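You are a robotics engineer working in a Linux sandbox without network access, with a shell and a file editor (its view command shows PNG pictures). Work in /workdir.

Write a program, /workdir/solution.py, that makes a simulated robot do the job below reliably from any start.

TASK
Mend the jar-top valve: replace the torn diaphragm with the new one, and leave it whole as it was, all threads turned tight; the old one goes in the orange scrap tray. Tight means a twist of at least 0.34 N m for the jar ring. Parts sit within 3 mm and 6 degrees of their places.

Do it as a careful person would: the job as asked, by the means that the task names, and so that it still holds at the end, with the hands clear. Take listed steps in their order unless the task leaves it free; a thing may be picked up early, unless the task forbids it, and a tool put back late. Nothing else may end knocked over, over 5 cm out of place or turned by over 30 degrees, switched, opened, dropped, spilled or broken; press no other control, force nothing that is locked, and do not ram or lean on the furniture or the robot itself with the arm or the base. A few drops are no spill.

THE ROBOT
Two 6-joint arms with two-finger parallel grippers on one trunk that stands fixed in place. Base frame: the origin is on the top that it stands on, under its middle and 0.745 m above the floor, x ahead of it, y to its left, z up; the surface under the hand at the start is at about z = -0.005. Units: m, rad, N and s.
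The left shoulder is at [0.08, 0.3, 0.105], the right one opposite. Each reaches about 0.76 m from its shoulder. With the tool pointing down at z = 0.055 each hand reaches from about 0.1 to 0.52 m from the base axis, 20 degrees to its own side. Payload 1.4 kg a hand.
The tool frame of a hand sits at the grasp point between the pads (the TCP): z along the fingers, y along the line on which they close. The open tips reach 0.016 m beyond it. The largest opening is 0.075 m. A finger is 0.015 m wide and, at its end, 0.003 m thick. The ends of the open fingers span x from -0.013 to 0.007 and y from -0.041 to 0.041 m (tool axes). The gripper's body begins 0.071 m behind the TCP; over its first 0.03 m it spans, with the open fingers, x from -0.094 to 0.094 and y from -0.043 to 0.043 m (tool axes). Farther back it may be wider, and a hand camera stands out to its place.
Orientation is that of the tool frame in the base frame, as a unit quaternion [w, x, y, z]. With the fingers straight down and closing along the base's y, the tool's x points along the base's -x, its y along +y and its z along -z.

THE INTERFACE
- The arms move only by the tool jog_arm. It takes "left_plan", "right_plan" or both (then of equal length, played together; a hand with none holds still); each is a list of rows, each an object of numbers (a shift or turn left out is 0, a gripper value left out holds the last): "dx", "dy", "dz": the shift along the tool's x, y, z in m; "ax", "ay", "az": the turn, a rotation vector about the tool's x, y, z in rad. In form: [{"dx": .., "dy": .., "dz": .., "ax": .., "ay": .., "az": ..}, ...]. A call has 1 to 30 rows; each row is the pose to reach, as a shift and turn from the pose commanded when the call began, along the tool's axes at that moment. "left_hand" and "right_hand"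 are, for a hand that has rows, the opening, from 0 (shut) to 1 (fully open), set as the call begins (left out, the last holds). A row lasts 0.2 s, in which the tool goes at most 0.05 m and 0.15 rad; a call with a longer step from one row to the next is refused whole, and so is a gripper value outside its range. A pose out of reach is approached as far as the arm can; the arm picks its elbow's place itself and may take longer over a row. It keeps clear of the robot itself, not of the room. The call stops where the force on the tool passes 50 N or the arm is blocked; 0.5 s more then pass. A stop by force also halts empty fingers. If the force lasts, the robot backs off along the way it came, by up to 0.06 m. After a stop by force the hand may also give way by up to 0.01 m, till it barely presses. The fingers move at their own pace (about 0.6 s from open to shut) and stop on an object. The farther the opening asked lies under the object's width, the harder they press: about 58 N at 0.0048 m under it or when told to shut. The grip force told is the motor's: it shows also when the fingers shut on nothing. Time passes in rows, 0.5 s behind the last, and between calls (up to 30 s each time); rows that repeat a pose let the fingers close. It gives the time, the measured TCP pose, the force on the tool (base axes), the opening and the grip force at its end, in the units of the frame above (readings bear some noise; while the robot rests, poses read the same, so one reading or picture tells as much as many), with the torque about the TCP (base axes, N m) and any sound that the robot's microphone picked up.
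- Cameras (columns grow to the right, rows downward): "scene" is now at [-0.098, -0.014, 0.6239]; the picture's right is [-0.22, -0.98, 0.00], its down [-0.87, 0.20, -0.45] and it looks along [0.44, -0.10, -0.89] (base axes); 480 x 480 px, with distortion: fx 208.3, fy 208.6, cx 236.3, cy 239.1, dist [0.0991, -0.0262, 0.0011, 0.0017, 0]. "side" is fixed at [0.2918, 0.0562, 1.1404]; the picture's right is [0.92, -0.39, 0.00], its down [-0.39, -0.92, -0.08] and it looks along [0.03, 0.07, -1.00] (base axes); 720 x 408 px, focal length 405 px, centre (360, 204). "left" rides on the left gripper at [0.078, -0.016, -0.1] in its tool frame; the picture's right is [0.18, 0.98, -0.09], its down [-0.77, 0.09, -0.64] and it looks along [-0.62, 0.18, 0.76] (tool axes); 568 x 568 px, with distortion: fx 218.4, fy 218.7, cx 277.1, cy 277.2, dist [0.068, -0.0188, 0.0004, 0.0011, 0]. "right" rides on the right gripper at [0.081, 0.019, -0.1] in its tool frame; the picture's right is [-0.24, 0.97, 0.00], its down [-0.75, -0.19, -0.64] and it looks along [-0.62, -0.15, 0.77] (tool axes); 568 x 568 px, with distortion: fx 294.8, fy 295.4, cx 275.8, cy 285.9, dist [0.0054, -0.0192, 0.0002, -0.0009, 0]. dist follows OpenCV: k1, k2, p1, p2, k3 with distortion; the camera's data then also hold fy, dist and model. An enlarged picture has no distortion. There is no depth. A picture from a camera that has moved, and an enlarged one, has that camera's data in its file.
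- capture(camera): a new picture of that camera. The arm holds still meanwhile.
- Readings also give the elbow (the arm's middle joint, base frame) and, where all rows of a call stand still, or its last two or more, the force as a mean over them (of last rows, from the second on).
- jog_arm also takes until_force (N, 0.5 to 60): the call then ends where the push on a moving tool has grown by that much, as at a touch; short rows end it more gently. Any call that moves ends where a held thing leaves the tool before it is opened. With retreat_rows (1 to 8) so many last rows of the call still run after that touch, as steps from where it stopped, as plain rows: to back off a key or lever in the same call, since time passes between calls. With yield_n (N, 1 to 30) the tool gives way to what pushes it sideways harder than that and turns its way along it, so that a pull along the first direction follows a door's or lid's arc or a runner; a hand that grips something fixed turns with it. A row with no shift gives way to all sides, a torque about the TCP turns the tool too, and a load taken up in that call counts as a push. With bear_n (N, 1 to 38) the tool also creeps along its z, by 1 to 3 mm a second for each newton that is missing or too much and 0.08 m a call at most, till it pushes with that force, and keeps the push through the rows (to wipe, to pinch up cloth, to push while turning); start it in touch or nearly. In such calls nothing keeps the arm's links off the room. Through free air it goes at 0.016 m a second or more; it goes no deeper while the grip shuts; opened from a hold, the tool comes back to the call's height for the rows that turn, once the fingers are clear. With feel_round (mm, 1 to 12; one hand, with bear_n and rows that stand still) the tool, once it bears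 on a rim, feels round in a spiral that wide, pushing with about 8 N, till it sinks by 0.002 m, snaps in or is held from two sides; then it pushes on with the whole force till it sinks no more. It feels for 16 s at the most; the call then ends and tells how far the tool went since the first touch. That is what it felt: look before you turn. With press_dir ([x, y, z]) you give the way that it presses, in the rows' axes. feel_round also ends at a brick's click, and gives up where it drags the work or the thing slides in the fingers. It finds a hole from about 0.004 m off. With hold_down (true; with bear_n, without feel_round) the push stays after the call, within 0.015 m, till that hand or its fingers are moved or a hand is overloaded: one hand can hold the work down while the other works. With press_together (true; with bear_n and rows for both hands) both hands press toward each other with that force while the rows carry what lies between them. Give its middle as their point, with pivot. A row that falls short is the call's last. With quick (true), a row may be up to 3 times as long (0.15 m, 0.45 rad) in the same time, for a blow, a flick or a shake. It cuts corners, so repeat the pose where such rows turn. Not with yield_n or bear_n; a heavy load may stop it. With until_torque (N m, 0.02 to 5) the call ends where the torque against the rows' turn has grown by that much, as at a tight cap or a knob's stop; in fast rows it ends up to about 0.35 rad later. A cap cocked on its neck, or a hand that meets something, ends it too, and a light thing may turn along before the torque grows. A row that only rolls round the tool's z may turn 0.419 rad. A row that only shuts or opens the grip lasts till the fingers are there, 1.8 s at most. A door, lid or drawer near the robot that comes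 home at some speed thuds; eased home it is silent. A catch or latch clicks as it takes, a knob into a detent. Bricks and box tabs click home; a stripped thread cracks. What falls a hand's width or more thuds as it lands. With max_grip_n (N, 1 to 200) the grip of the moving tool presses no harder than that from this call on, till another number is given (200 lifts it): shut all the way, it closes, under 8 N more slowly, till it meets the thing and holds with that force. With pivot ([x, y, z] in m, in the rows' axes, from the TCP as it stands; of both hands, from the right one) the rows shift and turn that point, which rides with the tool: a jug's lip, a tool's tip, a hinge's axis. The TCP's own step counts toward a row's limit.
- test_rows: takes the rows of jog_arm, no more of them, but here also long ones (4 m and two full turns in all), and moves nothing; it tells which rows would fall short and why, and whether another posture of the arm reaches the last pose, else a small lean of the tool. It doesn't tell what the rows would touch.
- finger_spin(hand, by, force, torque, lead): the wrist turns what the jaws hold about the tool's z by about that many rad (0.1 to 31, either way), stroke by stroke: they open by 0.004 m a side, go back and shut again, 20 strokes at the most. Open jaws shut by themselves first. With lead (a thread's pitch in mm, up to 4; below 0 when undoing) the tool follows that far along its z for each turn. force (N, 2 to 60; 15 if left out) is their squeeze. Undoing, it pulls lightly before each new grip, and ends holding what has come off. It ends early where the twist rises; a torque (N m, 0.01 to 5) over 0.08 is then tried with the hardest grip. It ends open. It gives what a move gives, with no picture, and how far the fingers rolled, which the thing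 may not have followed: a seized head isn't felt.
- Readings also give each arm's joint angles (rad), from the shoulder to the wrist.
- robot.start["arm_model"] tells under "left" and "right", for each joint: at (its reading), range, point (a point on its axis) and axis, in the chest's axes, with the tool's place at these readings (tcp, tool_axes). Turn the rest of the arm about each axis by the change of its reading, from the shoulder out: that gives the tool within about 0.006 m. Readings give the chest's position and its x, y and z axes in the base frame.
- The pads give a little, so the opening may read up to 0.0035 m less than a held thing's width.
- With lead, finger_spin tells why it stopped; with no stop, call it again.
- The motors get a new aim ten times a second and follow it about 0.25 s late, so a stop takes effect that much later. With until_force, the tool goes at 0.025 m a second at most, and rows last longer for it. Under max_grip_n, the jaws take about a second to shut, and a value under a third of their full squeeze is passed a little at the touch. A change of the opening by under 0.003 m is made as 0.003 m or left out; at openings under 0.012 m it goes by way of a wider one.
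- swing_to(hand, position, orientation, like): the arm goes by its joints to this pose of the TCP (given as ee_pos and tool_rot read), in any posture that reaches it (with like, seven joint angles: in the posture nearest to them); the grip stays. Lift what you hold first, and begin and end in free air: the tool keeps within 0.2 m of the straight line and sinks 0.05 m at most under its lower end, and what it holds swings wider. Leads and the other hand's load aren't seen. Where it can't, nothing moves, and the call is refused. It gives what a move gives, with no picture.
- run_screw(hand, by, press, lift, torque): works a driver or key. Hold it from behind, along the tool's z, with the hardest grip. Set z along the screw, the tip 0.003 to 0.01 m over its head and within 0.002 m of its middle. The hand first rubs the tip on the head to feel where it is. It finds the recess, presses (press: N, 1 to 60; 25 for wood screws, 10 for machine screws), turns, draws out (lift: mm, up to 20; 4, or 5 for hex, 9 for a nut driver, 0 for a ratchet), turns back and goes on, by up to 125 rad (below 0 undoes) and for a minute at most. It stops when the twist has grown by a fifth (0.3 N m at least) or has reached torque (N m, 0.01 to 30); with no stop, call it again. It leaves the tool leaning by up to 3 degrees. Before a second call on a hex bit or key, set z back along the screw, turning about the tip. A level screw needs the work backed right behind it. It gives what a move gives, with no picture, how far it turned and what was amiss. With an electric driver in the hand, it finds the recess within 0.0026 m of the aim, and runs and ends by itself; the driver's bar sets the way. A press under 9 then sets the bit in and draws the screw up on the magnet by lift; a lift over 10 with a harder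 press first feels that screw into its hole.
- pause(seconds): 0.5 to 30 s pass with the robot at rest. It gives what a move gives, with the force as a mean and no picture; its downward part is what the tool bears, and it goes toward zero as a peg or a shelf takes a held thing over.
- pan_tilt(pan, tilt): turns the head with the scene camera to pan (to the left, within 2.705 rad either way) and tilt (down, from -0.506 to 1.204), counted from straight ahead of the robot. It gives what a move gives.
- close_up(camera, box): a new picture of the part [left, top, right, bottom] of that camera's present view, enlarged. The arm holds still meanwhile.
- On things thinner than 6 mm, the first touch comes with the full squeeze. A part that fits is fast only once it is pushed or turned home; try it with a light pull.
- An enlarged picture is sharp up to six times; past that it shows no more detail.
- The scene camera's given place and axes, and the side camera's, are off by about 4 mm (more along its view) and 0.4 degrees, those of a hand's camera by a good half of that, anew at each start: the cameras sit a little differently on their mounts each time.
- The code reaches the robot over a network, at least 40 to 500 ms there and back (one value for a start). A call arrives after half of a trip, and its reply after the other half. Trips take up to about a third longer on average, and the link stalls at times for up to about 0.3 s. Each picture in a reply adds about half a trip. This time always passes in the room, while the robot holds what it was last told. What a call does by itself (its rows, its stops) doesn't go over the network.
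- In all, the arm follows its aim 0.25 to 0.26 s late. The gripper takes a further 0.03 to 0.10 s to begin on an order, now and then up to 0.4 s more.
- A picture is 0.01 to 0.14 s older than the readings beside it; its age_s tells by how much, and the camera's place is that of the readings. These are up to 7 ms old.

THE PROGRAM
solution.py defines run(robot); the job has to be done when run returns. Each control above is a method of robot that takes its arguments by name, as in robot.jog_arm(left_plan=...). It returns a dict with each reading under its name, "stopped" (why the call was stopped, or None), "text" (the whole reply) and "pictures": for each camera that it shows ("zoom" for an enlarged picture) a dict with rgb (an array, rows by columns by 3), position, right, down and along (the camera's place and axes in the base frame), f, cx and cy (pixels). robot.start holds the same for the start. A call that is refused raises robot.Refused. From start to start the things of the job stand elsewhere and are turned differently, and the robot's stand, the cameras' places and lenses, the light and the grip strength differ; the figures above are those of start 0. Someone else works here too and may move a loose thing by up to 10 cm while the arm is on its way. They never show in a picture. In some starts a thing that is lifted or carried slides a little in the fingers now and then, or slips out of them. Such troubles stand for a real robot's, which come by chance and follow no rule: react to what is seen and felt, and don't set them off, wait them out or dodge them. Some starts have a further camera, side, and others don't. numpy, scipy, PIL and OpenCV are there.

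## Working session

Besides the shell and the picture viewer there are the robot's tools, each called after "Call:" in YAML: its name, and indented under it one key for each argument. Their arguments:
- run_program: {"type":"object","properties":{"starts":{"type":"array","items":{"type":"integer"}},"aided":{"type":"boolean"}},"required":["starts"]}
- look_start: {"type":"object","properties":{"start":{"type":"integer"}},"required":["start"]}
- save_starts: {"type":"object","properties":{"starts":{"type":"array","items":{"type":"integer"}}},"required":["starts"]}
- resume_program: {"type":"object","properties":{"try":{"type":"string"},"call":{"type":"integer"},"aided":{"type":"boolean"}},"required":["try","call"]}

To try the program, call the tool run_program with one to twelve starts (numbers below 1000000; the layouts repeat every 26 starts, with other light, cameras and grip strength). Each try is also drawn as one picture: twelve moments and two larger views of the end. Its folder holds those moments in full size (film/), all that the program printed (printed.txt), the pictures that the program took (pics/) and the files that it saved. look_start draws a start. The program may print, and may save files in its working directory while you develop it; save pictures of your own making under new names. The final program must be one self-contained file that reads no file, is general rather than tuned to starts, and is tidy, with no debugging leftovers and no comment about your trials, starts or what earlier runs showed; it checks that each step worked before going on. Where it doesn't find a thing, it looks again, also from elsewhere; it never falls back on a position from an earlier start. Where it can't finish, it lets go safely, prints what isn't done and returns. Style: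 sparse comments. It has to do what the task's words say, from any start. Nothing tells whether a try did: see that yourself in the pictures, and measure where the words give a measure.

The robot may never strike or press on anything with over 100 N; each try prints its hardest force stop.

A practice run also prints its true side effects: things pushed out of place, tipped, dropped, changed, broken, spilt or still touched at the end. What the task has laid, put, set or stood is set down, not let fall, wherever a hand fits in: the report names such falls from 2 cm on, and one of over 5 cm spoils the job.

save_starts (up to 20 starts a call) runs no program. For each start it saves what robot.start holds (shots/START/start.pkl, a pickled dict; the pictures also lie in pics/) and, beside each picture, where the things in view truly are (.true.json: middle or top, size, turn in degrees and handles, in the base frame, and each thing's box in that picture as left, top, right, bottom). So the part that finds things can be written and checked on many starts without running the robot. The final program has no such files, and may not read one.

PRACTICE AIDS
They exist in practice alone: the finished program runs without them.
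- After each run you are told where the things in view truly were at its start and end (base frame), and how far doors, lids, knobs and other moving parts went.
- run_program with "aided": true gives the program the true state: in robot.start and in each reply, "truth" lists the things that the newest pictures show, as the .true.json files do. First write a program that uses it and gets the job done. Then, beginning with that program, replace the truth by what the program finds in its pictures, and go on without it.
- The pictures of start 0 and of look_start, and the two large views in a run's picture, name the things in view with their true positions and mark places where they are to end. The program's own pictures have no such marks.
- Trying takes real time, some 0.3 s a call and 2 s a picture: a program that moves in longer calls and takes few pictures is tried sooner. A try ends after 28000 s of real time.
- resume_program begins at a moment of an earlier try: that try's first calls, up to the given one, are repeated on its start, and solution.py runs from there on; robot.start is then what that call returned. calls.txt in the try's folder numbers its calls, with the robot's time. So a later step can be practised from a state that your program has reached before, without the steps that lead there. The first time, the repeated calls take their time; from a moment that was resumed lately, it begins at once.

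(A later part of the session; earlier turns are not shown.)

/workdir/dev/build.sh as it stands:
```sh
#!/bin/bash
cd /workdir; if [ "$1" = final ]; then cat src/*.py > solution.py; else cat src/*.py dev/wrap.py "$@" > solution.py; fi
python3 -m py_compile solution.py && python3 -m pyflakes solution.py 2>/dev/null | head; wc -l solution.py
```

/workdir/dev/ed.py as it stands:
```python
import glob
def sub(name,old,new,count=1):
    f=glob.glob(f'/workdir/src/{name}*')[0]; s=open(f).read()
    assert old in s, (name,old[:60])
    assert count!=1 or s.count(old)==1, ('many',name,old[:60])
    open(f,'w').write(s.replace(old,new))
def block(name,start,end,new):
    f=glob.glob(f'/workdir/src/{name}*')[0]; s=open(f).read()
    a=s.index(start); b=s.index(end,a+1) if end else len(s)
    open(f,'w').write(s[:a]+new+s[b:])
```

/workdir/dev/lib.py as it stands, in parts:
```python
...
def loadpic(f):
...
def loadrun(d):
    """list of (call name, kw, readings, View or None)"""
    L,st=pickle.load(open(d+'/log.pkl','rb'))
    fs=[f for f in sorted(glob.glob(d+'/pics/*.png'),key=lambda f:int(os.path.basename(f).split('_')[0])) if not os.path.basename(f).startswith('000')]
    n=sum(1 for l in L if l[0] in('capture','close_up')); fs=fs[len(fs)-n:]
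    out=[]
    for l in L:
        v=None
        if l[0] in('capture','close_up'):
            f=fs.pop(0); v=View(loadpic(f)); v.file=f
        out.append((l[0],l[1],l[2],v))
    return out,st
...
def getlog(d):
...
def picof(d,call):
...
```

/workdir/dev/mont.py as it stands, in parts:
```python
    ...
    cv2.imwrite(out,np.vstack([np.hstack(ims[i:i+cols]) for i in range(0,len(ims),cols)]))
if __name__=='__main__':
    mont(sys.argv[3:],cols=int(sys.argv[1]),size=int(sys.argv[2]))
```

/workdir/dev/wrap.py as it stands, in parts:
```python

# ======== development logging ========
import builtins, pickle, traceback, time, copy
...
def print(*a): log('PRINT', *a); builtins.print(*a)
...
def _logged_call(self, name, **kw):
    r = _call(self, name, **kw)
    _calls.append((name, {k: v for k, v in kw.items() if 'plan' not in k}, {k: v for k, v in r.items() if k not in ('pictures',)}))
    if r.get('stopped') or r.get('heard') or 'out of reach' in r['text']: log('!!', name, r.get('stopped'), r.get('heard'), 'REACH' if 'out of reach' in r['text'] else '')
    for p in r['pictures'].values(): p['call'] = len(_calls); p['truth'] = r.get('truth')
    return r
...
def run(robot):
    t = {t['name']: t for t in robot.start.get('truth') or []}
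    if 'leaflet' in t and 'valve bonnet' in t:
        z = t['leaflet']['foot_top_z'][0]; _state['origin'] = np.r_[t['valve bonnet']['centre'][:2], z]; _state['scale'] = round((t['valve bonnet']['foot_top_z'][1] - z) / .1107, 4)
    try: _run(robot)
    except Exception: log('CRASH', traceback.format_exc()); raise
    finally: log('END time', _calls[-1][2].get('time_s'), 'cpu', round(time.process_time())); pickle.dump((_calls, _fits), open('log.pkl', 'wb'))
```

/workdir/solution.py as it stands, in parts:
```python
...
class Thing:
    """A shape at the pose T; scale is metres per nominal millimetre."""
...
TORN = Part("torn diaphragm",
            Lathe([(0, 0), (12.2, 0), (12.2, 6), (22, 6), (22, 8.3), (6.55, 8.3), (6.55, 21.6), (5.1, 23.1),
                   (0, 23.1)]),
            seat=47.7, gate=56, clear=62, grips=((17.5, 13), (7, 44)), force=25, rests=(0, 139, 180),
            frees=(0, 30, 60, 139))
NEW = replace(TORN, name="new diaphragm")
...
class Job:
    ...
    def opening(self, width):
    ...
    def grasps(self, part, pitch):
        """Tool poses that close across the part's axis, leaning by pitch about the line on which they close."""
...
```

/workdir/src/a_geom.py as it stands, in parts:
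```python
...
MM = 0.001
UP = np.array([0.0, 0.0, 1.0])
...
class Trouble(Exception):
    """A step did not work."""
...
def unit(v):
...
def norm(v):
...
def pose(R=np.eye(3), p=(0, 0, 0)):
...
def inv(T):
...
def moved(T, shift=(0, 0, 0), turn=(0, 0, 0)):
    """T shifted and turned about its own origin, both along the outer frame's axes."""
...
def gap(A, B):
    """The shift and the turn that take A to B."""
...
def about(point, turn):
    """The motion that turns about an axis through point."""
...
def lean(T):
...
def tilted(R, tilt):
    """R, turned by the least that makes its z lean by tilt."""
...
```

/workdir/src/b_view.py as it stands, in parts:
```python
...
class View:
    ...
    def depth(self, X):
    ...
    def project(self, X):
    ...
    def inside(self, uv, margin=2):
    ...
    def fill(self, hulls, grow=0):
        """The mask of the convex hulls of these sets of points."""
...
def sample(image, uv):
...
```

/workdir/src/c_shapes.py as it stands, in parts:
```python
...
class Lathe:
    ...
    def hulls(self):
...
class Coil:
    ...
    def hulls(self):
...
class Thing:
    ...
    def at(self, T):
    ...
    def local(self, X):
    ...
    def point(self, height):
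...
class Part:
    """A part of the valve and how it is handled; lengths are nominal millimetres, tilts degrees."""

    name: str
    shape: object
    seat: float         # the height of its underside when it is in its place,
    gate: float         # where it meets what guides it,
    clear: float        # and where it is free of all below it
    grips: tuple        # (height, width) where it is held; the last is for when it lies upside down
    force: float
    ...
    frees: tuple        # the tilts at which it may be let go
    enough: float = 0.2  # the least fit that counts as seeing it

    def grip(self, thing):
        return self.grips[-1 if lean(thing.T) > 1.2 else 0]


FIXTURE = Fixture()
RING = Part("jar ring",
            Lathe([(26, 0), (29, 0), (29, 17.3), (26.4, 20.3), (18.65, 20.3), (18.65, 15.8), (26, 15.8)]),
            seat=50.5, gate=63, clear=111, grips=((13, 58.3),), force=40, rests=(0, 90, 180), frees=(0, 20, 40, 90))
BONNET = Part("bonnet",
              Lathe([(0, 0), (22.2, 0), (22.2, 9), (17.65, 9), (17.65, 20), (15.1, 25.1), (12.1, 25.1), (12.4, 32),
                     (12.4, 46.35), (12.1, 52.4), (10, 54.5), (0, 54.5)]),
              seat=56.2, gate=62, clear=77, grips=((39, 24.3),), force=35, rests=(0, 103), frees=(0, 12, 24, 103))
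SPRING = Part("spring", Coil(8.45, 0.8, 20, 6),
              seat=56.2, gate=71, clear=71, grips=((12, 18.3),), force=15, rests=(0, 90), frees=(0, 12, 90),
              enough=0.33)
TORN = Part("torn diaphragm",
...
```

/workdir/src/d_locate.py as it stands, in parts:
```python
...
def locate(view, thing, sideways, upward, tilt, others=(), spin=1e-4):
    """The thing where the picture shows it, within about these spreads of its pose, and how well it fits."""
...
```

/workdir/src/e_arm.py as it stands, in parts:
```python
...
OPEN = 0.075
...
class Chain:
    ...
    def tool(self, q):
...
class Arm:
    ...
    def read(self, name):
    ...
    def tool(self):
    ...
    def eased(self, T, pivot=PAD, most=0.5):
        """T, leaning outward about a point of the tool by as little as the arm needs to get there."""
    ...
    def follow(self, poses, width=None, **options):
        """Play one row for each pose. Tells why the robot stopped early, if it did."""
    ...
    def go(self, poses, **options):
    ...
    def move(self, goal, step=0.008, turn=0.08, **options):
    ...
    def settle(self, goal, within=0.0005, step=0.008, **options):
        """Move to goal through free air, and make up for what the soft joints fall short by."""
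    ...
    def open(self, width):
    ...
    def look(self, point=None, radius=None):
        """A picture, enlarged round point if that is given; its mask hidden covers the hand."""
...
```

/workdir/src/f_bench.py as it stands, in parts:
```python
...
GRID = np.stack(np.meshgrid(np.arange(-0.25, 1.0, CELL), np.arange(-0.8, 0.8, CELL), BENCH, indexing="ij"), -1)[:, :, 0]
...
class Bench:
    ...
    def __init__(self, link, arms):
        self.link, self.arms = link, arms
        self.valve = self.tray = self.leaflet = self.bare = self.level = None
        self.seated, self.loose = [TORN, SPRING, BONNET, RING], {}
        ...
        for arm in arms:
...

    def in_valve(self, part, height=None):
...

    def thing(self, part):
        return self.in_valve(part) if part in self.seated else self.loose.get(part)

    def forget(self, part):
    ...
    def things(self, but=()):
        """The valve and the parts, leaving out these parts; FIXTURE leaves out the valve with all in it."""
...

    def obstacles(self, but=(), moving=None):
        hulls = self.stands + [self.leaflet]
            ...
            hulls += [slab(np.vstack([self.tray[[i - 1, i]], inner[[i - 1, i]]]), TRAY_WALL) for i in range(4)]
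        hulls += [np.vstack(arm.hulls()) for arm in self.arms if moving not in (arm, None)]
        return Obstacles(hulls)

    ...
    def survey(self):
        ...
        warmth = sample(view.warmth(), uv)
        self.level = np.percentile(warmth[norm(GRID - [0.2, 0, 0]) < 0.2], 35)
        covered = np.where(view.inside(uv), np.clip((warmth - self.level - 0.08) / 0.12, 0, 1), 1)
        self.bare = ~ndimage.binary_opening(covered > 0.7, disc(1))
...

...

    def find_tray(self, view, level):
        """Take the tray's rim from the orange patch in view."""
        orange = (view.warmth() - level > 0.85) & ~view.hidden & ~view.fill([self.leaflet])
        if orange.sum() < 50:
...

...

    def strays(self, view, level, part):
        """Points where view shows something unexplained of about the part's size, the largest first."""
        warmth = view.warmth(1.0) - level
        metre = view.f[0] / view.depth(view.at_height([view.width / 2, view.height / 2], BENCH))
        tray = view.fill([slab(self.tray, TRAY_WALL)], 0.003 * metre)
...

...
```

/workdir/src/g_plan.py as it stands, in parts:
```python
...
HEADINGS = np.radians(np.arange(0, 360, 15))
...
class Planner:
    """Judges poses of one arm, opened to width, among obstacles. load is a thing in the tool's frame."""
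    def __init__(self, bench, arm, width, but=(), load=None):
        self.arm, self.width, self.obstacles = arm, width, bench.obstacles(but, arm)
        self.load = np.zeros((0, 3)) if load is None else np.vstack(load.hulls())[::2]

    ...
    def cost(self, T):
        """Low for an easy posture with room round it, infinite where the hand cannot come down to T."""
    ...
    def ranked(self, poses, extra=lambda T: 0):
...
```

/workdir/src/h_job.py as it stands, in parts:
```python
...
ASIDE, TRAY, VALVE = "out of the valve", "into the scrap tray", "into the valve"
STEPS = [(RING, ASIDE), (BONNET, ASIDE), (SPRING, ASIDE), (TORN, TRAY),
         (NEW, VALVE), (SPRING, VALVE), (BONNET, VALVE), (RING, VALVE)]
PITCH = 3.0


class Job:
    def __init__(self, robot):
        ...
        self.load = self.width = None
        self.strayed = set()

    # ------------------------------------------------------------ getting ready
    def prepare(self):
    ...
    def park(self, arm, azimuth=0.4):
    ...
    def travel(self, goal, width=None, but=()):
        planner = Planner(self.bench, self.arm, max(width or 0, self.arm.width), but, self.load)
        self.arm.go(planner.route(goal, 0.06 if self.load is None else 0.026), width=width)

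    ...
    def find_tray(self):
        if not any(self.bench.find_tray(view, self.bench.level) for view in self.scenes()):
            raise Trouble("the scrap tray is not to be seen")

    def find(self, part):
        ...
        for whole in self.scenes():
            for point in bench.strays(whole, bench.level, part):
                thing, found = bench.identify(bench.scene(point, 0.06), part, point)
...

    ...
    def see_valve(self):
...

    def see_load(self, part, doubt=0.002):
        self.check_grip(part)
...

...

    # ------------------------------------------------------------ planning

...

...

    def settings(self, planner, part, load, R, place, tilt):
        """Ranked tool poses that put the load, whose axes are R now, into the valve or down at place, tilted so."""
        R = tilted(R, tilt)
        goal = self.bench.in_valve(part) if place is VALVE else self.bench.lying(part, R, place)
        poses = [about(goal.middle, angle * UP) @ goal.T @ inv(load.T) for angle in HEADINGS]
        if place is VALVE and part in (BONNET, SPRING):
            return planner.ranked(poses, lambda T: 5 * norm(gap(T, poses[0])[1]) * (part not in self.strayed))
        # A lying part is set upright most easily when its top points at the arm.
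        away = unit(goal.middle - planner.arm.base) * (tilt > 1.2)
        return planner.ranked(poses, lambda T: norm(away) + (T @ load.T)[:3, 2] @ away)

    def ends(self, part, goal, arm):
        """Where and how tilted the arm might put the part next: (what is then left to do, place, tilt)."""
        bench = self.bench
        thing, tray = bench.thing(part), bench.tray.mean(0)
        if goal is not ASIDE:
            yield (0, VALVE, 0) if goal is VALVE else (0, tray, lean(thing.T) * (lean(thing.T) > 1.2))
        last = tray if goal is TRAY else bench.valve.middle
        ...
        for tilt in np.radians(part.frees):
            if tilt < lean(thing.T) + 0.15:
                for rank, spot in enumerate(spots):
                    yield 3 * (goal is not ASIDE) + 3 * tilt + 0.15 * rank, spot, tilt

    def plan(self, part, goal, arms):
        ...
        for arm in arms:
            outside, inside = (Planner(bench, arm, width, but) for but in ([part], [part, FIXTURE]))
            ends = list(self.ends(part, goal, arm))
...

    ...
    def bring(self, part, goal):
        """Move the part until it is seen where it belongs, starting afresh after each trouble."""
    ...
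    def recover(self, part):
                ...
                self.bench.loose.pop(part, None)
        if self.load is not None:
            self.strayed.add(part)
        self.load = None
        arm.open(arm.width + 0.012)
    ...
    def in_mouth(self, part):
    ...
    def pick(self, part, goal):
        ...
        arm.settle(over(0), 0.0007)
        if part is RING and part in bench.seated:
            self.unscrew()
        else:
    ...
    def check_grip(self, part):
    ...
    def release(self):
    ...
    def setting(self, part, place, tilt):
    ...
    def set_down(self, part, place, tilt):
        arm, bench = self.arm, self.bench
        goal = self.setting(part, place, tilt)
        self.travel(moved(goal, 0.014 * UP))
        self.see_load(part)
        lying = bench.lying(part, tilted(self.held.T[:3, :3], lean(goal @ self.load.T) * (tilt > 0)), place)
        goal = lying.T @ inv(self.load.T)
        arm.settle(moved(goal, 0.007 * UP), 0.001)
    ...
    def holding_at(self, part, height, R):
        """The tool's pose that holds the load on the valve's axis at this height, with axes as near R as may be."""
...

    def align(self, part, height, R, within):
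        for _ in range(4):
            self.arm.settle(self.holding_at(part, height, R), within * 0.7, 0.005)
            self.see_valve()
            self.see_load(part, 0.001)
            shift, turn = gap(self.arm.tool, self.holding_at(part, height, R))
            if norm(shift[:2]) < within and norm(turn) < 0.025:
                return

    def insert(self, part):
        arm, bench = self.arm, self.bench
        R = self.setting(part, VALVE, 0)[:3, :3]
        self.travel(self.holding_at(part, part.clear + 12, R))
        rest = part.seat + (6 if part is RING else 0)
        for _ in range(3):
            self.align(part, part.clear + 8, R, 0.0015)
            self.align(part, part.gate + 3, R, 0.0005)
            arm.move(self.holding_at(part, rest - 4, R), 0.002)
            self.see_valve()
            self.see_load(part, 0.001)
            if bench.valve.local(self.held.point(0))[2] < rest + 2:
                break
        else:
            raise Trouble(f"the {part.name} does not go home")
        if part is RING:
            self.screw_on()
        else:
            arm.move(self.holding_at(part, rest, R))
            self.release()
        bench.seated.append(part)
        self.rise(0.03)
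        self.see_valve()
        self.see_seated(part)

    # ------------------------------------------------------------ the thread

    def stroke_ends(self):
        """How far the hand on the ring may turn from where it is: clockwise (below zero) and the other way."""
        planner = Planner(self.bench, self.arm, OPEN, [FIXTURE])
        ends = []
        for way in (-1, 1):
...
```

```bash
cd /workdir && python3 - <<'E'
import sys,pickle; sys.path.insert(0,'dev')
from ed import *
sub('c','''    enough: float = 0.2  # the least fit that counts as seeing it
''','''    enough: float = 0.2  # the least fit that counts as seeing it
    play: float = 0.5   # how closely it is lined up
''')
sub('c','enough=0.33)','enough=0.33, play=1.0)')
sub('h','''PITCH = 3.0
''','''LEAD = 0.003 / (2 * np.pi)
# The ring needs 0.34 N m; the wrist reads its own friction too.
TWIST = 0.65
''')
sub('h','''        self.strayed = set()
''','')
sub('h','''        if self.load is not None:
            self.strayed.add(part)
''','')
sub('h','0.06 if self.load is None else 0.026','0.06 if self.load is None else 0.032')
block('h','    def see_load(','    # ------------------------------------------------------------ planning','''    def see_load(self, part):
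        self.check_grip(part)
        held = self.held
        view = self.arm.look(held.middle, held.size + 0.01)
        held, found = max((locate(view, held, *doubt, self.bench.things())
                           for doubt in ((0.001, 0.001, 0.04), (0.003, 0.003, 0.15))), key=lambda fit: fit[1])
        if found < part.enough:
            raise Trouble(f"the {part.name} is not seen in the fingers")
        self.load = held.at(inv(self.arm.tool) @ held.T)

    def see_loose(self, part, doubt):
        """Look for a loose part where it should be, and forget its place if it is not there."""
        thing = self.bench.loose.pop(part)
        view = self.arm.look(thing.middle, thing.size + 3 * doubt + 0.004)
        thing, found = locate(view, thing, doubt, 0.002, 0.06, self.bench.things())
        if found < part.enough:
            raise Trouble(f"the {part.name} is not where it was")
        self.bench.loose[part] = thing

    def see_tray(self):
        view = self.arm.look()
        view.hidden |= view.fill(self.held.hulls(), 4)
        if not self.bench.find_tray(view):
            raise Trouble("the scrap tray is not where it was")

''')
block('h','    def settings(','    def ends(','''    def settings(self, planner, part, load, R, place, tilt):
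        """Ranked tool poses that put the load, whose axes are R now, into the valve or down at place, tilted so."""
        if place is VALVE:
            goal = load.at(pose(tilted(R, 0), self.bench.in_valve(part).point(0)))
        else:
            goal = self.bench.lying(part, tilted(R, tilt), self.bench.tray.mean(0) if place is TRAY else place)
        poses = [about(goal.middle, angle * UP) @ goal.T @ inv(load.T) for angle in HEADINGS]
        if part in (BONNET, SPRING) and lean(R) < 0.6:
            # These go back turned as they were.
            return planner.ranked(poses, lambda T: 5 * norm(gap(T, poses[0])[1]))
        # A lying part is set upright most easily when its top points at the arm.
        away = unit(goal.middle - planner.arm.base) * (tilt > 1.2)
        return planner.ranked(poses, lambda T: norm(away) + (T @ load.T)[:3, 2] @ away)

''')
sub('h','''            yield (0, VALVE, 0) if goal is VALVE else (0, tray, lean(thing.T) * (lean(thing.T) > 1.2))''',
'''            yield 0, goal, lean(thing.T) * (goal is TRAY and lean(thing.T) > 1.2)''')
sub('h','''        goal = self.setting(part, place, tilt)
        self.travel(moved(goal, 0.014 * UP))
        self.see_load(part)
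        lying = bench.lying(part, tilted(self.held.T[:3, :3], lean(goal @ self.load.T) * (tilt > 0)), place)
''','''        if place is TRAY:
            self.travel(arm.eased(moved(self.setting(part, place, tilt), 0.045 * UP)))
            self.see_tray()
        goal = self.setting(part, place, tilt)
        lying = self.load.at(goal @ self.load.T)
        self.travel(moved(goal, 0.014 * UP))
        self.see_load(part)
        lying = bench.lying(part, tilted(self.held.T[:3, :3], lean(lying.T)), lying.middle)
''')
sub('h','''        if part is RING and part in bench.seated:
            self.unscrew()''','''        if part is RING and self.in_mouth(part) and lean(bench.thing(part).T) < 0.1:
            self.unscrew()''')
block('h','    def align(',None,'''    def align(self, part, height, R, within):
        for _ in range(4):
            self.arm.settle(self.holding_at(part, height, R), within * 0.7, 0.005)
            self.see_valve()
            self.see_load(part)
            shift, turn = gap(self.arm.tool, self.holding_at(part, height, R))
            if norm(shift[:2]) < within and norm(turn) < 50 * within:
                return

    def insert(self, part):
        arm, bench = self.arm, self.bench
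        R = self.setting(part, VALVE, 0)[:3, :3]
        self.travel(self.holding_at(part, part.clear + 12, R))
        rest = part.seat + (6 if part is RING else 0)
        for _ in range(4):
            self.align(part, part.clear + 8, R, 0.0015)
            self.align(part, part.gate + 3, R, part.play * MM)
            arm.move(self.holding_at(part, rest - 4, R), 0.002)
            self.see_valve()
            self.see_load(part)
            if bench.height(self.held) < rest + 2:
                break
            self.rise(0.012)
        else:
            raise Trouble(f"the {part.name} does not go home")
        if part is RING:
            self.screw_on()
        else:
            arm.move(moved(arm.aim, 0.003 * UP))
            self.release()
        bench.loose[part] = bench.in_valve(part)
        self.rise(0.03)
        self.see_valve()
        self.see_loose(part, 0.001)
        if not bench.in_place(part):
            raise Trouble(f"the {part.name} does not sit right")
        bench.forget(part)
        bench.seated.append(part)

    # ------------------------------------------------------------ the thread

    def screwed(self, T, angle, rise=0.0):
        return moved(about(self.bench.valve.middle, angle * self.bench.valve.T[:3, 2]) @ T, rise * UP)

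    def stroke_ends(self):
        """How far the hand on the ring may turn from where it is: clockwise (below zero) and the other way."""
        planner = Planner(self.bench, self.arm, OPEN, [FIXTURE, RING])
        ends = []
        for way in (-1, 1):
            angle = 0.0
            while abs(angle) < 1.6 and np.isfinite(planner.cost(self.screwed(self.arm.aim, angle + way * 0.1))):
                angle += way * 0.1
            ends.append(angle)
        if ends[1] - ends[0] < 0.35:
            raise Trouble("the hand has no room to turn the jar ring")
        middle = np.clip(0, ends[0] + 0.9, ends[1] - 0.9)
        return max(ends[0], middle - 0.9), min(ends[1], middle + 0.9)

    def regrip(self, T):
        self.arm.open(OPEN)
        self.arm.settle(T, 0.001, turn=0.13)
        self.arm.grip(RING.force)
        self.check_grip(RING)

    def unscrew(self):
        """Turn the ring off stroke by stroke, pulling lightly, till it comes up with the hand."""
        arm, ring = self.arm, self.bench.thing(RING)
        start, (first, last), rise = arm.aim, self.stroke_ends(), 0.0
        for _ in range(int(16 / (last - first)) + 2):
            self.regrip(self.screwed(start, first, rise))
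            low = arm.tool[2, 3]
            arm.go([self.screwed(start, a, rise + 0.005 + (a - first) * LEAD) for a in np.linspace(first, last, 18)])
            rise += (last - first) * LEAD
            arm.move(self.screwed(start, last, rise + 0.012))
            if arm.tool[2, 3] - low > 0.006:
                self.load = ring.at(inv(start) @ ring.T)
                return
            arm.move(self.screwed(start, last, rise + 0.002))
        raise Trouble("the jar ring does not come off")

    def screw_on(self):
        """Turn the ring on stroke by stroke, pressing lightly, till it stands still under the twist."""
        arm, bench = self.arm, self.bench
        start, rise = self.holding_at(RING, RING.seat, arm.aim[:3, :3]), 0.0055
        first, last = self.stroke_ends()
        self.load, bench.loose[RING] = None, self.held
        for _ in range(int(22 / (last - first)) + 3):
            tight = self.stroke(start, first, rise)
            arm.open(OPEN)
            self.see_valve()
            self.see_loose(RING, 0.001)
            if tight:
                return
            rise = max(bench.height(bench.loose[RING]) - RING.seat, 0) * MM
            self.regrip(self.screwed(start, last, rise))
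        raise Trouble("the jar ring does not get tight")

    def stroke(self, start, end, rise):
        """Turn the ring clockwise as far as end, in small steps once it resists. Tells whether it is tight."""
        arm = self.arm
        angle = gap(start, arm.tool)[1][2]
        rows = [self.screwed(start, a, rise - 0.004 + (a - angle) * LEAD)
                for a in np.arange(angle, end, -0.08 if rise > 0.003 else -0.04)]
        if not arm.follow(rows, until_torque=0.45):
            return False
        angle = turned = gap(start, arm.tool)[1][2]
        while angle > end:
            angle -= 0.025
            arm.go([self.screwed(start, angle, rise - 0.002)] * 3)
            turned, before = gap(start, arm.tool)[1][2], turned
            if arm.read("moment")[2] > TWIST and before - turned < 0.015 or turned - angle > 0.13:
                arm.go([self.screwed(start, turned - 0.01, rise)] * 3)
                return True
        return False

    # ------------------------------------------------------------ ending

    def retire(self):
        """Get the hands clear of the work."""
        for arm in self.arms:
            try:
                self.park(arm)
            except Trouble as trouble:
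                print(f"The {arm.side} hand is not drawn back: {trouble}.")


def run(robot):
    job = Job(robot)
    steps = list(STEPS)
    try:
        job.prepare()
        while steps:
            job.bring(*steps[0])
            steps.pop(0)
    except Trouble as trouble:
        print(f"Stopped: {trouble}. Not done:", "; ".join(f"{part.name} {goal}" for part, goal in steps))
    job.retire()
''')
sub('c','force=40, rests','force=50, rests')
sub('f','''    def thing(self, part):''','''    def height(self, thing):
        return self.valve.local(thing.point(0))[2]

    def in_place(self, part):
        thing, seat = self.loose[part], self.in_valve(part)
        return norm(thing.middle - seat.middle) < 0.0024 and lean(inv(seat.T) @ thing.T) < 0.02 + 0.08 * part.play

    def thing(self, part):''')
sub('f','''    def find_tray(self, view, level):
        """Take the tray's rim from the orange patch in view."""
        orange = (view.warmth() - level > 0.85)''','''    def warmer(self, view):
        """How much warmer than the bare bench each pixel is."""
        X = GRID[self.bare][::7]
        uv = view.project(X[view.depth(X) > 0.05])
        uv = uv[view.inside(uv) & (sample(view.hidden, uv) < 0.5)]
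        warmth = view.warmth()
        return warmth - np.percentile(sample(warmth, uv) if len(uv) else warmth, 40)

    def find_tray(self, view):
        """Take the tray's rim from the orange patch in view."""
        orange = (self.warmer(view) > 0.85)''')
sub('f','''    def strays(self, view, level, part):''','''    def strays(self, view, part):''')
sub('f','''        warmth = view.warmth(1.0) - level
''','''        warmth = self.warmer(view)
''')
sub('f','self.bare = self.level = None','self.bare = None')
sub('f','''        self.level = np.percentile''','''        level = np.percentile''')
sub('f','(warmth - self.level - 0.08)','(warmth - level - 0.08)')
sub('h','self.bench.find_tray(view, self.bench.level)','self.bench.find_tray(view)')
sub('h','bench.strays(whole, bench.level, part)','bench.strays(whole, part)')
E
cat > dev/sum.sh <<'E'
#!/bin/bash
# short digest of runs
for d in "$@"; do echo "== $d"; grep -h "TROUBLE\|CRASH\|Error\|PRINT\|!!\|identify\|END" $d/out.txt | grep -v "torque grew" | cut -c1-170; done
E
chmod +x dev/sum.sh; dev/build.sh
```

```text
1646 solution.py
```

Call:
run_program:
  starts: [0,2,3,4]
  aided: true

```text
start 0: the program ran to its end; ended at 578 s after 452 calls; force stops 0; side effects: none; picture: runs/018_start0/film.png
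truly, at the start (base frame, m): new diaphragm middle [0.082, -0.137, 0.006], turned 171.0 degrees; valve bonnet middle [0.353, 0.129, 0.074], turned -102.0 degrees; jar ring middle [0.353, 0.129, 0.053], turned -16.0 degrees; orange scrap tray top [0.302, -0.168, -0.001], turned -107.0 degrees; scrap tray middle [0.302, -0.168, 0.01], turned -107.0 degrees; leaflet middle [0.644, 0.199, 0.128], turned -119.0 degrees
truly, at the end (base frame, m): new diaphragm middle [0.082, -0.137, 0.006], turned 171.0 degrees; valve spring middle [0.293, 0.207, 0.005], turned -103.0 degrees; valve bonnet middle [0.254, 0.083, 0.021], turned -102.0 degrees; jar ring middle [0.228, 0.168, 0.005], turned 131.0 degrees; torn diaphragm middle [0.296, -0.007, 0.006], turned -113.0 degrees; orange scrap tray top [0.302, -0.168, -0.001], turned -107.0 degrees; scrap tray middle [0.302, -0.168, 0.01], turned -107.0 degrees; leaflet middle [0.644, 0.199, 0.128], turned -119.0 degrees
Stopped: the torn diaphragm does not get into the scrap tray. Not done: torn diaphragm into the scrap tray; new diaphragm into the valve; spring into the valve; bonnet into the valve; jar ring into the valve

start 2: the program ran to its end; ended at 814 s after 499 calls; force stops 0; side effects: none; picture: runs/018_start2/film.png
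truly, at the start (base frame, m): new diaphragm middle [0.593, -0.22, 0.006], turned 0.0 degrees; valve bonnet middle [0.294, 0.145, 0.073], turned -86.0 degrees; jar ring middle [0.294, 0.145, 0.052], turned -86.0 degrees; orange scrap tray top [0.306, -0.111, -0.002], turned -2.0 degrees; scrap tray middle [0.306, -0.111, 0.009], turned -2.0 degrees; leaflet middle [0.609, 0.126, 0.125], turned -89.0 degrees
truly, at the end (base frame, m): new diaphragm middle [0.593, -0.22, 0.006], turned 0.0 degrees; valve spring middle [0.384, 0.117, 0.004], turned -86.0 degrees; valve bonnet middle [0.385, 0.229, 0.02], turned -85.0 degrees; jar ring middle [0.162, 0.122, 0.004], turned -61.0 degrees; torn diaphragm middle [0.341, 0.0, 0.006], turned -123.0 degrees; orange scrap tray top [0.306, -0.111, -0.002], turned -2.0 degrees; scrap tray middle [0.306, -0.111, 0.009], turned -2.0 degrees; leaflet middle [0.609, 0.126, 0.125], turned -89.0 degrees
Stopped: the torn diaphragm does not get into the scrap tray. Not done: torn diaphragm into the scrap tray; new diaphragm into the valve; spring into the valve; bonnet into the valve; jar ring into the valve

start 3: the program ran to its end; ended at 622 s after 469 calls; force stops 0; side effects: none; picture: runs/018_start3/film.png
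truly, at the start (base frame, m): new diaphragm middle [0.187, 0.171, 0.008], turned -179.0 degrees; valve bonnet middle [0.257, 0.141, 0.077], turned -82.0 degrees; jar ring middle [0.257, 0.141, 0.055], turned -82.0 degrees; orange scrap tray top [0.322, -0.169, 0.0], turned -74.0 degrees; leaflet middle [0.528, 0.172, 0.13], turned -90.0 degrees; scrap tray middle [0.322, -0.169, 0.01], turned -74.0 degrees
truly, at the end (base frame, m): new diaphragm middle [0.187, 0.171, 0.008], turned -179.0 degrees; valve spring middle [0.253, -0.016, 0.006], turned -83.0 degrees; valve bonnet middle [0.187, 0.032, 0.023], turned -82.0 degrees; jar ring middle [0.134, 0.103, 0.006], turned -162.0 degrees; torn diaphragm middle [0.189, -0.076, 0.008], turned -110.0 degrees; orange scrap tray top [0.322, -0.169, 0.0], turned -74.0 degrees; scrap tray middle [0.322, -0.169, 0.01], turned -74.0 degrees; leaflet middle [0.528, 0.172, 0.13], turned -90.0 degrees
Stopped: the torn diaphragm does not get into the scrap tray. Not done: torn diaphragm into the scrap tray; new diaphragm into the valve; spring into the valve; bonnet into the valve; jar ring into the valve

start 4: the program ran to its end; ended at 861 s after 515 calls; force stops 0; side effects: none; picture: runs/018_start4/film.png
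truly, at the start (base frame, m): new diaphragm middle [0.328, -0.27, 0.006], turned 157.0 degrees; valve bonnet middle [0.316, 0.158, 0.081], turned -91.0 degrees; jar ring middle [0.316, 0.158, 0.058], turned -91.0 degrees; orange scrap tray top [0.209, -0.01, -0.002], turned 159.0 degrees; leaflet middle [0.577, 0.285, 0.133], turned -111.0 degrees; scrap tray middle [0.209, -0.01, 0.009], turned 159.0 degrees
truly, at the end (base frame, m): new diaphragm middle [0.337, -0.034, 0.006], turned 154.0 degrees; valve spring middle [0.24, 0.276, 0.004], turned -99.0 degrees; valve bonnet middle [0.221, 0.155, 0.022], turned -90.0 degrees; jar ring middle [0.313, 0.321, 0.004], turned 50.0 degrees; torn diaphragm middle [0.21, -0.011, 0.01], turned -120.0 degrees; orange scrap tray top [0.209, -0.01, -0.002], turned 159.0 degrees; leaflet middle [0.577, 0.285, 0.133], turned -111.0 degrees; scrap tray middle [0.209, -0.01, 0.009], turned 159.0 degrees
Stopped: the new diaphragm does not get into the valve. Not done: new diaphragm into the valve; spring into the valve; bonnet into the valve; jar ring into the valve
```

```bash
cd /workdir && sed -i "s/finally: log('END time'/finally: pickle.dump(dict(robot.start), open('start.pkl', 'wb')); log('END time'/" dev/wrap.py && cat > dev/replay.py <<'E'
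from lib import *
class Halt(BaseException): pass
class Replay:
    class Refused(Exception): pass
    def __init__(s,d,n):
        s.d,s.n,s.i=d,n,0; s.calls=getlog(d)[0]
        f=d+'/start.pkl'
        s.start=pickle.load(open(f if os.path.exists(f) else '/workdir/shots/'+d.split('start')[-1]+'/start.pkl','rb'))
    def __getattr__(s,name):
        def f(**kw):
            if s.i>=s.n: raise Halt
            c=s.calls[s.i]; s.i+=1
            assert c[0]==name,(s.i,c[0],name)
            r=dict(c[2],pictures={})
            if name in('capture','close_up'): r['pictures']={kw['camera'] if name=='capture' else 'zoom':loadpic(picof(s.d,s.i))}
            return r
        return f
def replay(d,n):
    """state of the job of that run after n calls, rebuilt with the present classes"""
    ns={'__name__':'__main__'}; exec(open(d+'/solution.py').read().split('# ======== development')[0],ns)
    keep={}; init=ns['Job'].__init__
    def grab(self,robot): init(self,robot); keep['job']=self
    ns['Job'].__init__=grab
    try: ns['run'](Replay(d,n))
    except Halt: pass
    j=keep['job']; G=globals(); b=j.bench
    P={ns[k]:G[k] for k in 'RING BONNET SPRING TORN NEW'.split()}; S={id(k.shape):v.shape for k,v in P.items()}; S[id(ns['FIXTURE'])]=FIXTURE
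    T=lambda t: t and Thing(S[id(t.shape)],t.T,t.scale)
    for o in (j,b,j.link,*j.arms,*[a.chain for a in j.arms]): o.__class__=G[type(o).__name__]
    b.valve=T(b.valve); j.load=T(j.load); b.seated=[P[p] for p in b.seated]; b.loose={P[p]:T(t) for p,t in b.loose.items()}
    return j
E
grep "< plan\|> set_down\|> use" runs/018_start0/out.txt | sed -n 12,26p; cat > /tmp/t25.py <<'E'
import sys; sys.path.insert(0,'/workdir/dev')
from replay import *
for d,n,part,goal in (('runs/018_start0',int(sys.argv[1]),TORN,TRAY),('runs/018_start4',int(sys.argv[2]),NEW,VALVE)):
  j=replay(d,n); b=j.bench; th=b.thing(part)
  for arm in j.arms:
    pl=Planner(b,arm,j.opening(13),[part]+[FIXTURE]*(goal is VALVE))
    for pitch in (0,-.2,.2):
      for c,g in pl.ranked(j.grasps(part,pitch))[:1]:
        load=th.at(inv(g)@th.T)
        print(arm.side,pitch,round(c,2),[(round(r,1),[round(m,2) for m,_ in j.settings(pl,part,load,th.T[:3,:3],p,t)[:1]]) for r,p,t in list(j.ends(part,goal,arm))[:3]])
E
python3 /tmp/t25.py 450 513 | sed 's/np.float64//g'
```

```text
[106] > set_down spring [298. 204.  -5.] 
[115] < plan left h -38 lean 0 [298.  -8.  -5.] (np.float64(0.0),) 
[115] > use left
[115] < plan left h -38 lean 0 [298.  -8.  -5.] (np.float64(0.0),) 
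[129] > set_down torn diaphragm [298.  -8.  -5.] 
[138] < plan left h -53 lean 0 [298. -12.  -5.] (np.float64(0.0),) 
[138] > use left
[138] < plan left h -53 lean 0 [298. -12.  -5.] (np.float64(0.0),) 
[150] > set_down torn diaphragm [298. -12.  -5.] 
[159] < plan left h -53 lean 0 [298. -12.  -5.] (np.float64(0.0),) 
[159] > use left
[159] < plan left h -53 lean 0 [298. -12.  -5.] (np.float64(0.0),) 
[174] > set_down torn diaphragm [298. -12.  -5.] 
[183] < plan left h -57 lean 0 [298. -12.  -5.] (np.float64(0.0),) 
[183] > use left
Stopped: the torn diaphragm does not get into the scrap tray. Not done: torn diaphragm into the scrap tray; new diaphragm into the valve; spring into the valve; bonnet into the valve; jar ring into the valve
left 0 0.0 [(0, []), ((3.0), [(0.49)]), ((3.2), [(0.0)])]
left -0.2 0.0 [(0, []), ((3.0), [(0.71)]), ((3.2), [(0.01)])]
left 0.2 0.47 [(0, [(6.63)]), ((3.0), [(0.58)]), ((3.2), [(0.53)])]
Stopped: the new diaphragm does not get into the valve. Not done: new diaphragm into the valve; spring into the valve; bonnet into the valve; jar ring into the valve
right 0 0.01 [(0, []), ((3.0), [(0.89)]), ((3.2), [(0.05)])]
right -0.2 0.01 [(0, []), ((3.0), [(0.77)]), ((3.2), [(0.01)])]
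right 0.2 0.1 [(0, [(6.11)]), ((3.0), [(0.85)]), ((3.2), [(0.1)])]
```

```bash
cd /workdir && python3 - <<'E'
import sys,pickle; sys.path.insert(0,'dev')
from ed import *
sub('f','''    def obstacles(self, but=(), moving=None):''','''    def obstacles(self, but):''')
sub('f','''for arm in self.arms if moving not in (arm, None)]''','''for arm in self.arms if arm not in but]''')
sub('g','bench.obstacles(but, arm)','bench.obstacles([arm, *but])')
sub('h','''Planner(bench, arm, width, but) for but in ([part], [part, FIXTURE]))''','''Planner(bench, arm, width, but + self.arms) for but in ([part], [part, FIXTURE]))''')
sub('h','''            if tilt < lean(thing.T) + 0.15:
                for rank, spot in enumerate(spots):
                    yield''','''            for rank, spot in enumerate(spots):
                if tilt < lean(thing.T) + (0.15 if norm((spot - thing.middle)[:2]) > 0.05 else -0.5):
                    yield''')
E
dev/build.sh
```

```text
1646 solution.py
```

Call:
run_program:
  starts: [0,2,3,4]
  aided: true

```text
start 0: the program ran to its end; ended at 601 s after 403 calls; force stops 0; side effects: none; picture: runs/019_start0/film.png
truly, at the start (base frame, m): new diaphragm middle [0.082, -0.137, 0.006], turned 171.0 degrees; valve bonnet middle [0.353, 0.129, 0.074], turned -102.0 degrees; jar ring middle [0.353, 0.129, 0.053], turned -16.0 degrees; orange scrap tray top [0.302, -0.168, -0.001], turned -107.0 degrees; scrap tray middle [0.302, -0.168, 0.01], turned -107.0 degrees; leaflet middle [0.644, 0.199, 0.128], turned -119.0 degrees
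truly, at the end (base frame, m): new diaphragm middle [0.354, 0.129, 0.051], turned 157.0 degrees; valve bonnet middle [0.353, 0.129, 0.074], turned -102.0 degrees; jar ring middle [0.353, 0.129, 0.052], turned -105.0 degrees; torn diaphragm middle [0.305, -0.168, 0.01], turned 152.0 degrees; orange scrap tray top [0.302, -0.168, -0.001], turned -107.0 degrees; scrap tray middle [0.302, -0.168, 0.01], turned -107.0 degrees; leaflet middle [0.644, 0.199, 0.128], turned -119.0 degrees

start 2: the program ran to its end; ended at 1795 s after 962 calls; force stops 0; side effects: none; picture: runs/019_start2/film.png
truly, at the start (base frame, m): new diaphragm middle [0.593, -0.22, 0.006], turned 0.0 degrees; valve bonnet middle [0.294, 0.145, 0.073], turned -86.0 degrees; jar ring middle [0.294, 0.145, 0.052], turned -86.0 degrees; orange scrap tray top [0.306, -0.111, -0.002], turned -2.0 degrees; scrap tray middle [0.306, -0.111, 0.009], turned -2.0 degrees; leaflet middle [0.609, 0.126, 0.125], turned -89.0 degrees
truly, at the end (base frame, m): new diaphragm middle [0.293, 0.145, 0.051], turned 122.0 degrees; valve bonnet middle [0.293, 0.144, 0.073], turned -85.0 degrees; jar ring middle [0.294, 0.145, 0.052], turned -83.0 degrees; torn diaphragm middle [0.307, -0.111, 0.01], turned -54.0 degrees; orange scrap tray top [0.306, -0.111, -0.002], turned -2.0 degrees; scrap tray middle [0.306, -0.111, 0.009], turned -2.0 degrees; leaflet middle [0.609, 0.126, 0.125], turned -89.0 degrees

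start 3: the program ran to its end; ended at 606 s after 408 calls; force stops 0; side effects: none; picture: runs/019_start3/film.png
truly, at the start (base frame, m): new diaphragm middle [0.187, 0.171, 0.008], turned -179.0 degrees; valve bonnet middle [0.257, 0.141, 0.077], turned -82.0 degrees; jar ring middle [0.257, 0.141, 0.055], turned -82.0 degrees; orange scrap tray top [0.322, -0.169, 0.0], turned -74.0 degrees; leaflet middle [0.528, 0.172, 0.13], turned -90.0 degrees; scrap tray middle [0.322, -0.169, 0.01], turned -74.0 degrees
truly, at the end (base frame, m): new diaphragm middle [0.256, 0.141, 0.054], turned 177.0 degrees; valve bonnet middle [0.256, 0.142, 0.077], turned -82.0 degrees; jar ring middle [0.257, 0.141, 0.055], turned -121.0 degrees; torn diaphragm middle [0.321, -0.17, 0.012], turned -154.0 degrees; orange scrap tray top [0.322, -0.169, 0.0], turned -74.0 degrees; scrap tray middle [0.322, -0.169, 0.01], turned -74.0 degrees; leaflet middle [0.528, 0.172, 0.13], turned -90.0 degrees

start 4: the program ran to its end; ended at 863 s after 487 calls; force stops 0; side effects: none; picture: runs/019_start4/film.png
truly, at the start (base frame, m): new diaphragm middle [0.328, -0.27, 0.006], turned 157.0 degrees; valve bonnet middle [0.316, 0.158, 0.081], turned -91.0 degrees; jar ring middle [0.316, 0.158, 0.058], turned -91.0 degrees; orange scrap tray top [0.209, -0.01, -0.002], turned 159.0 degrees; leaflet middle [0.577, 0.285, 0.133], turned -111.0 degrees; scrap tray middle [0.209, -0.01, 0.009], turned 159.0 degrees
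truly, at the end (base frame, m): new diaphragm middle [0.316, 0.158, 0.056], turned -160.0 degrees; valve bonnet middle [0.316, 0.159, 0.081], turned -91.0 degrees; jar ring middle [0.316, 0.158, 0.058], turned -36.0 degrees; torn diaphragm middle [0.209, -0.012, 0.01], turned -135.0 degrees; orange scrap tray top [0.209, -0.01, -0.002], turned 159.0 degrees; leaflet middle [0.577, 0.285, 0.133], turned -111.0 degrees; scrap tray middle [0.209, -0.01, 0.009], turned 159.0 degrees
```

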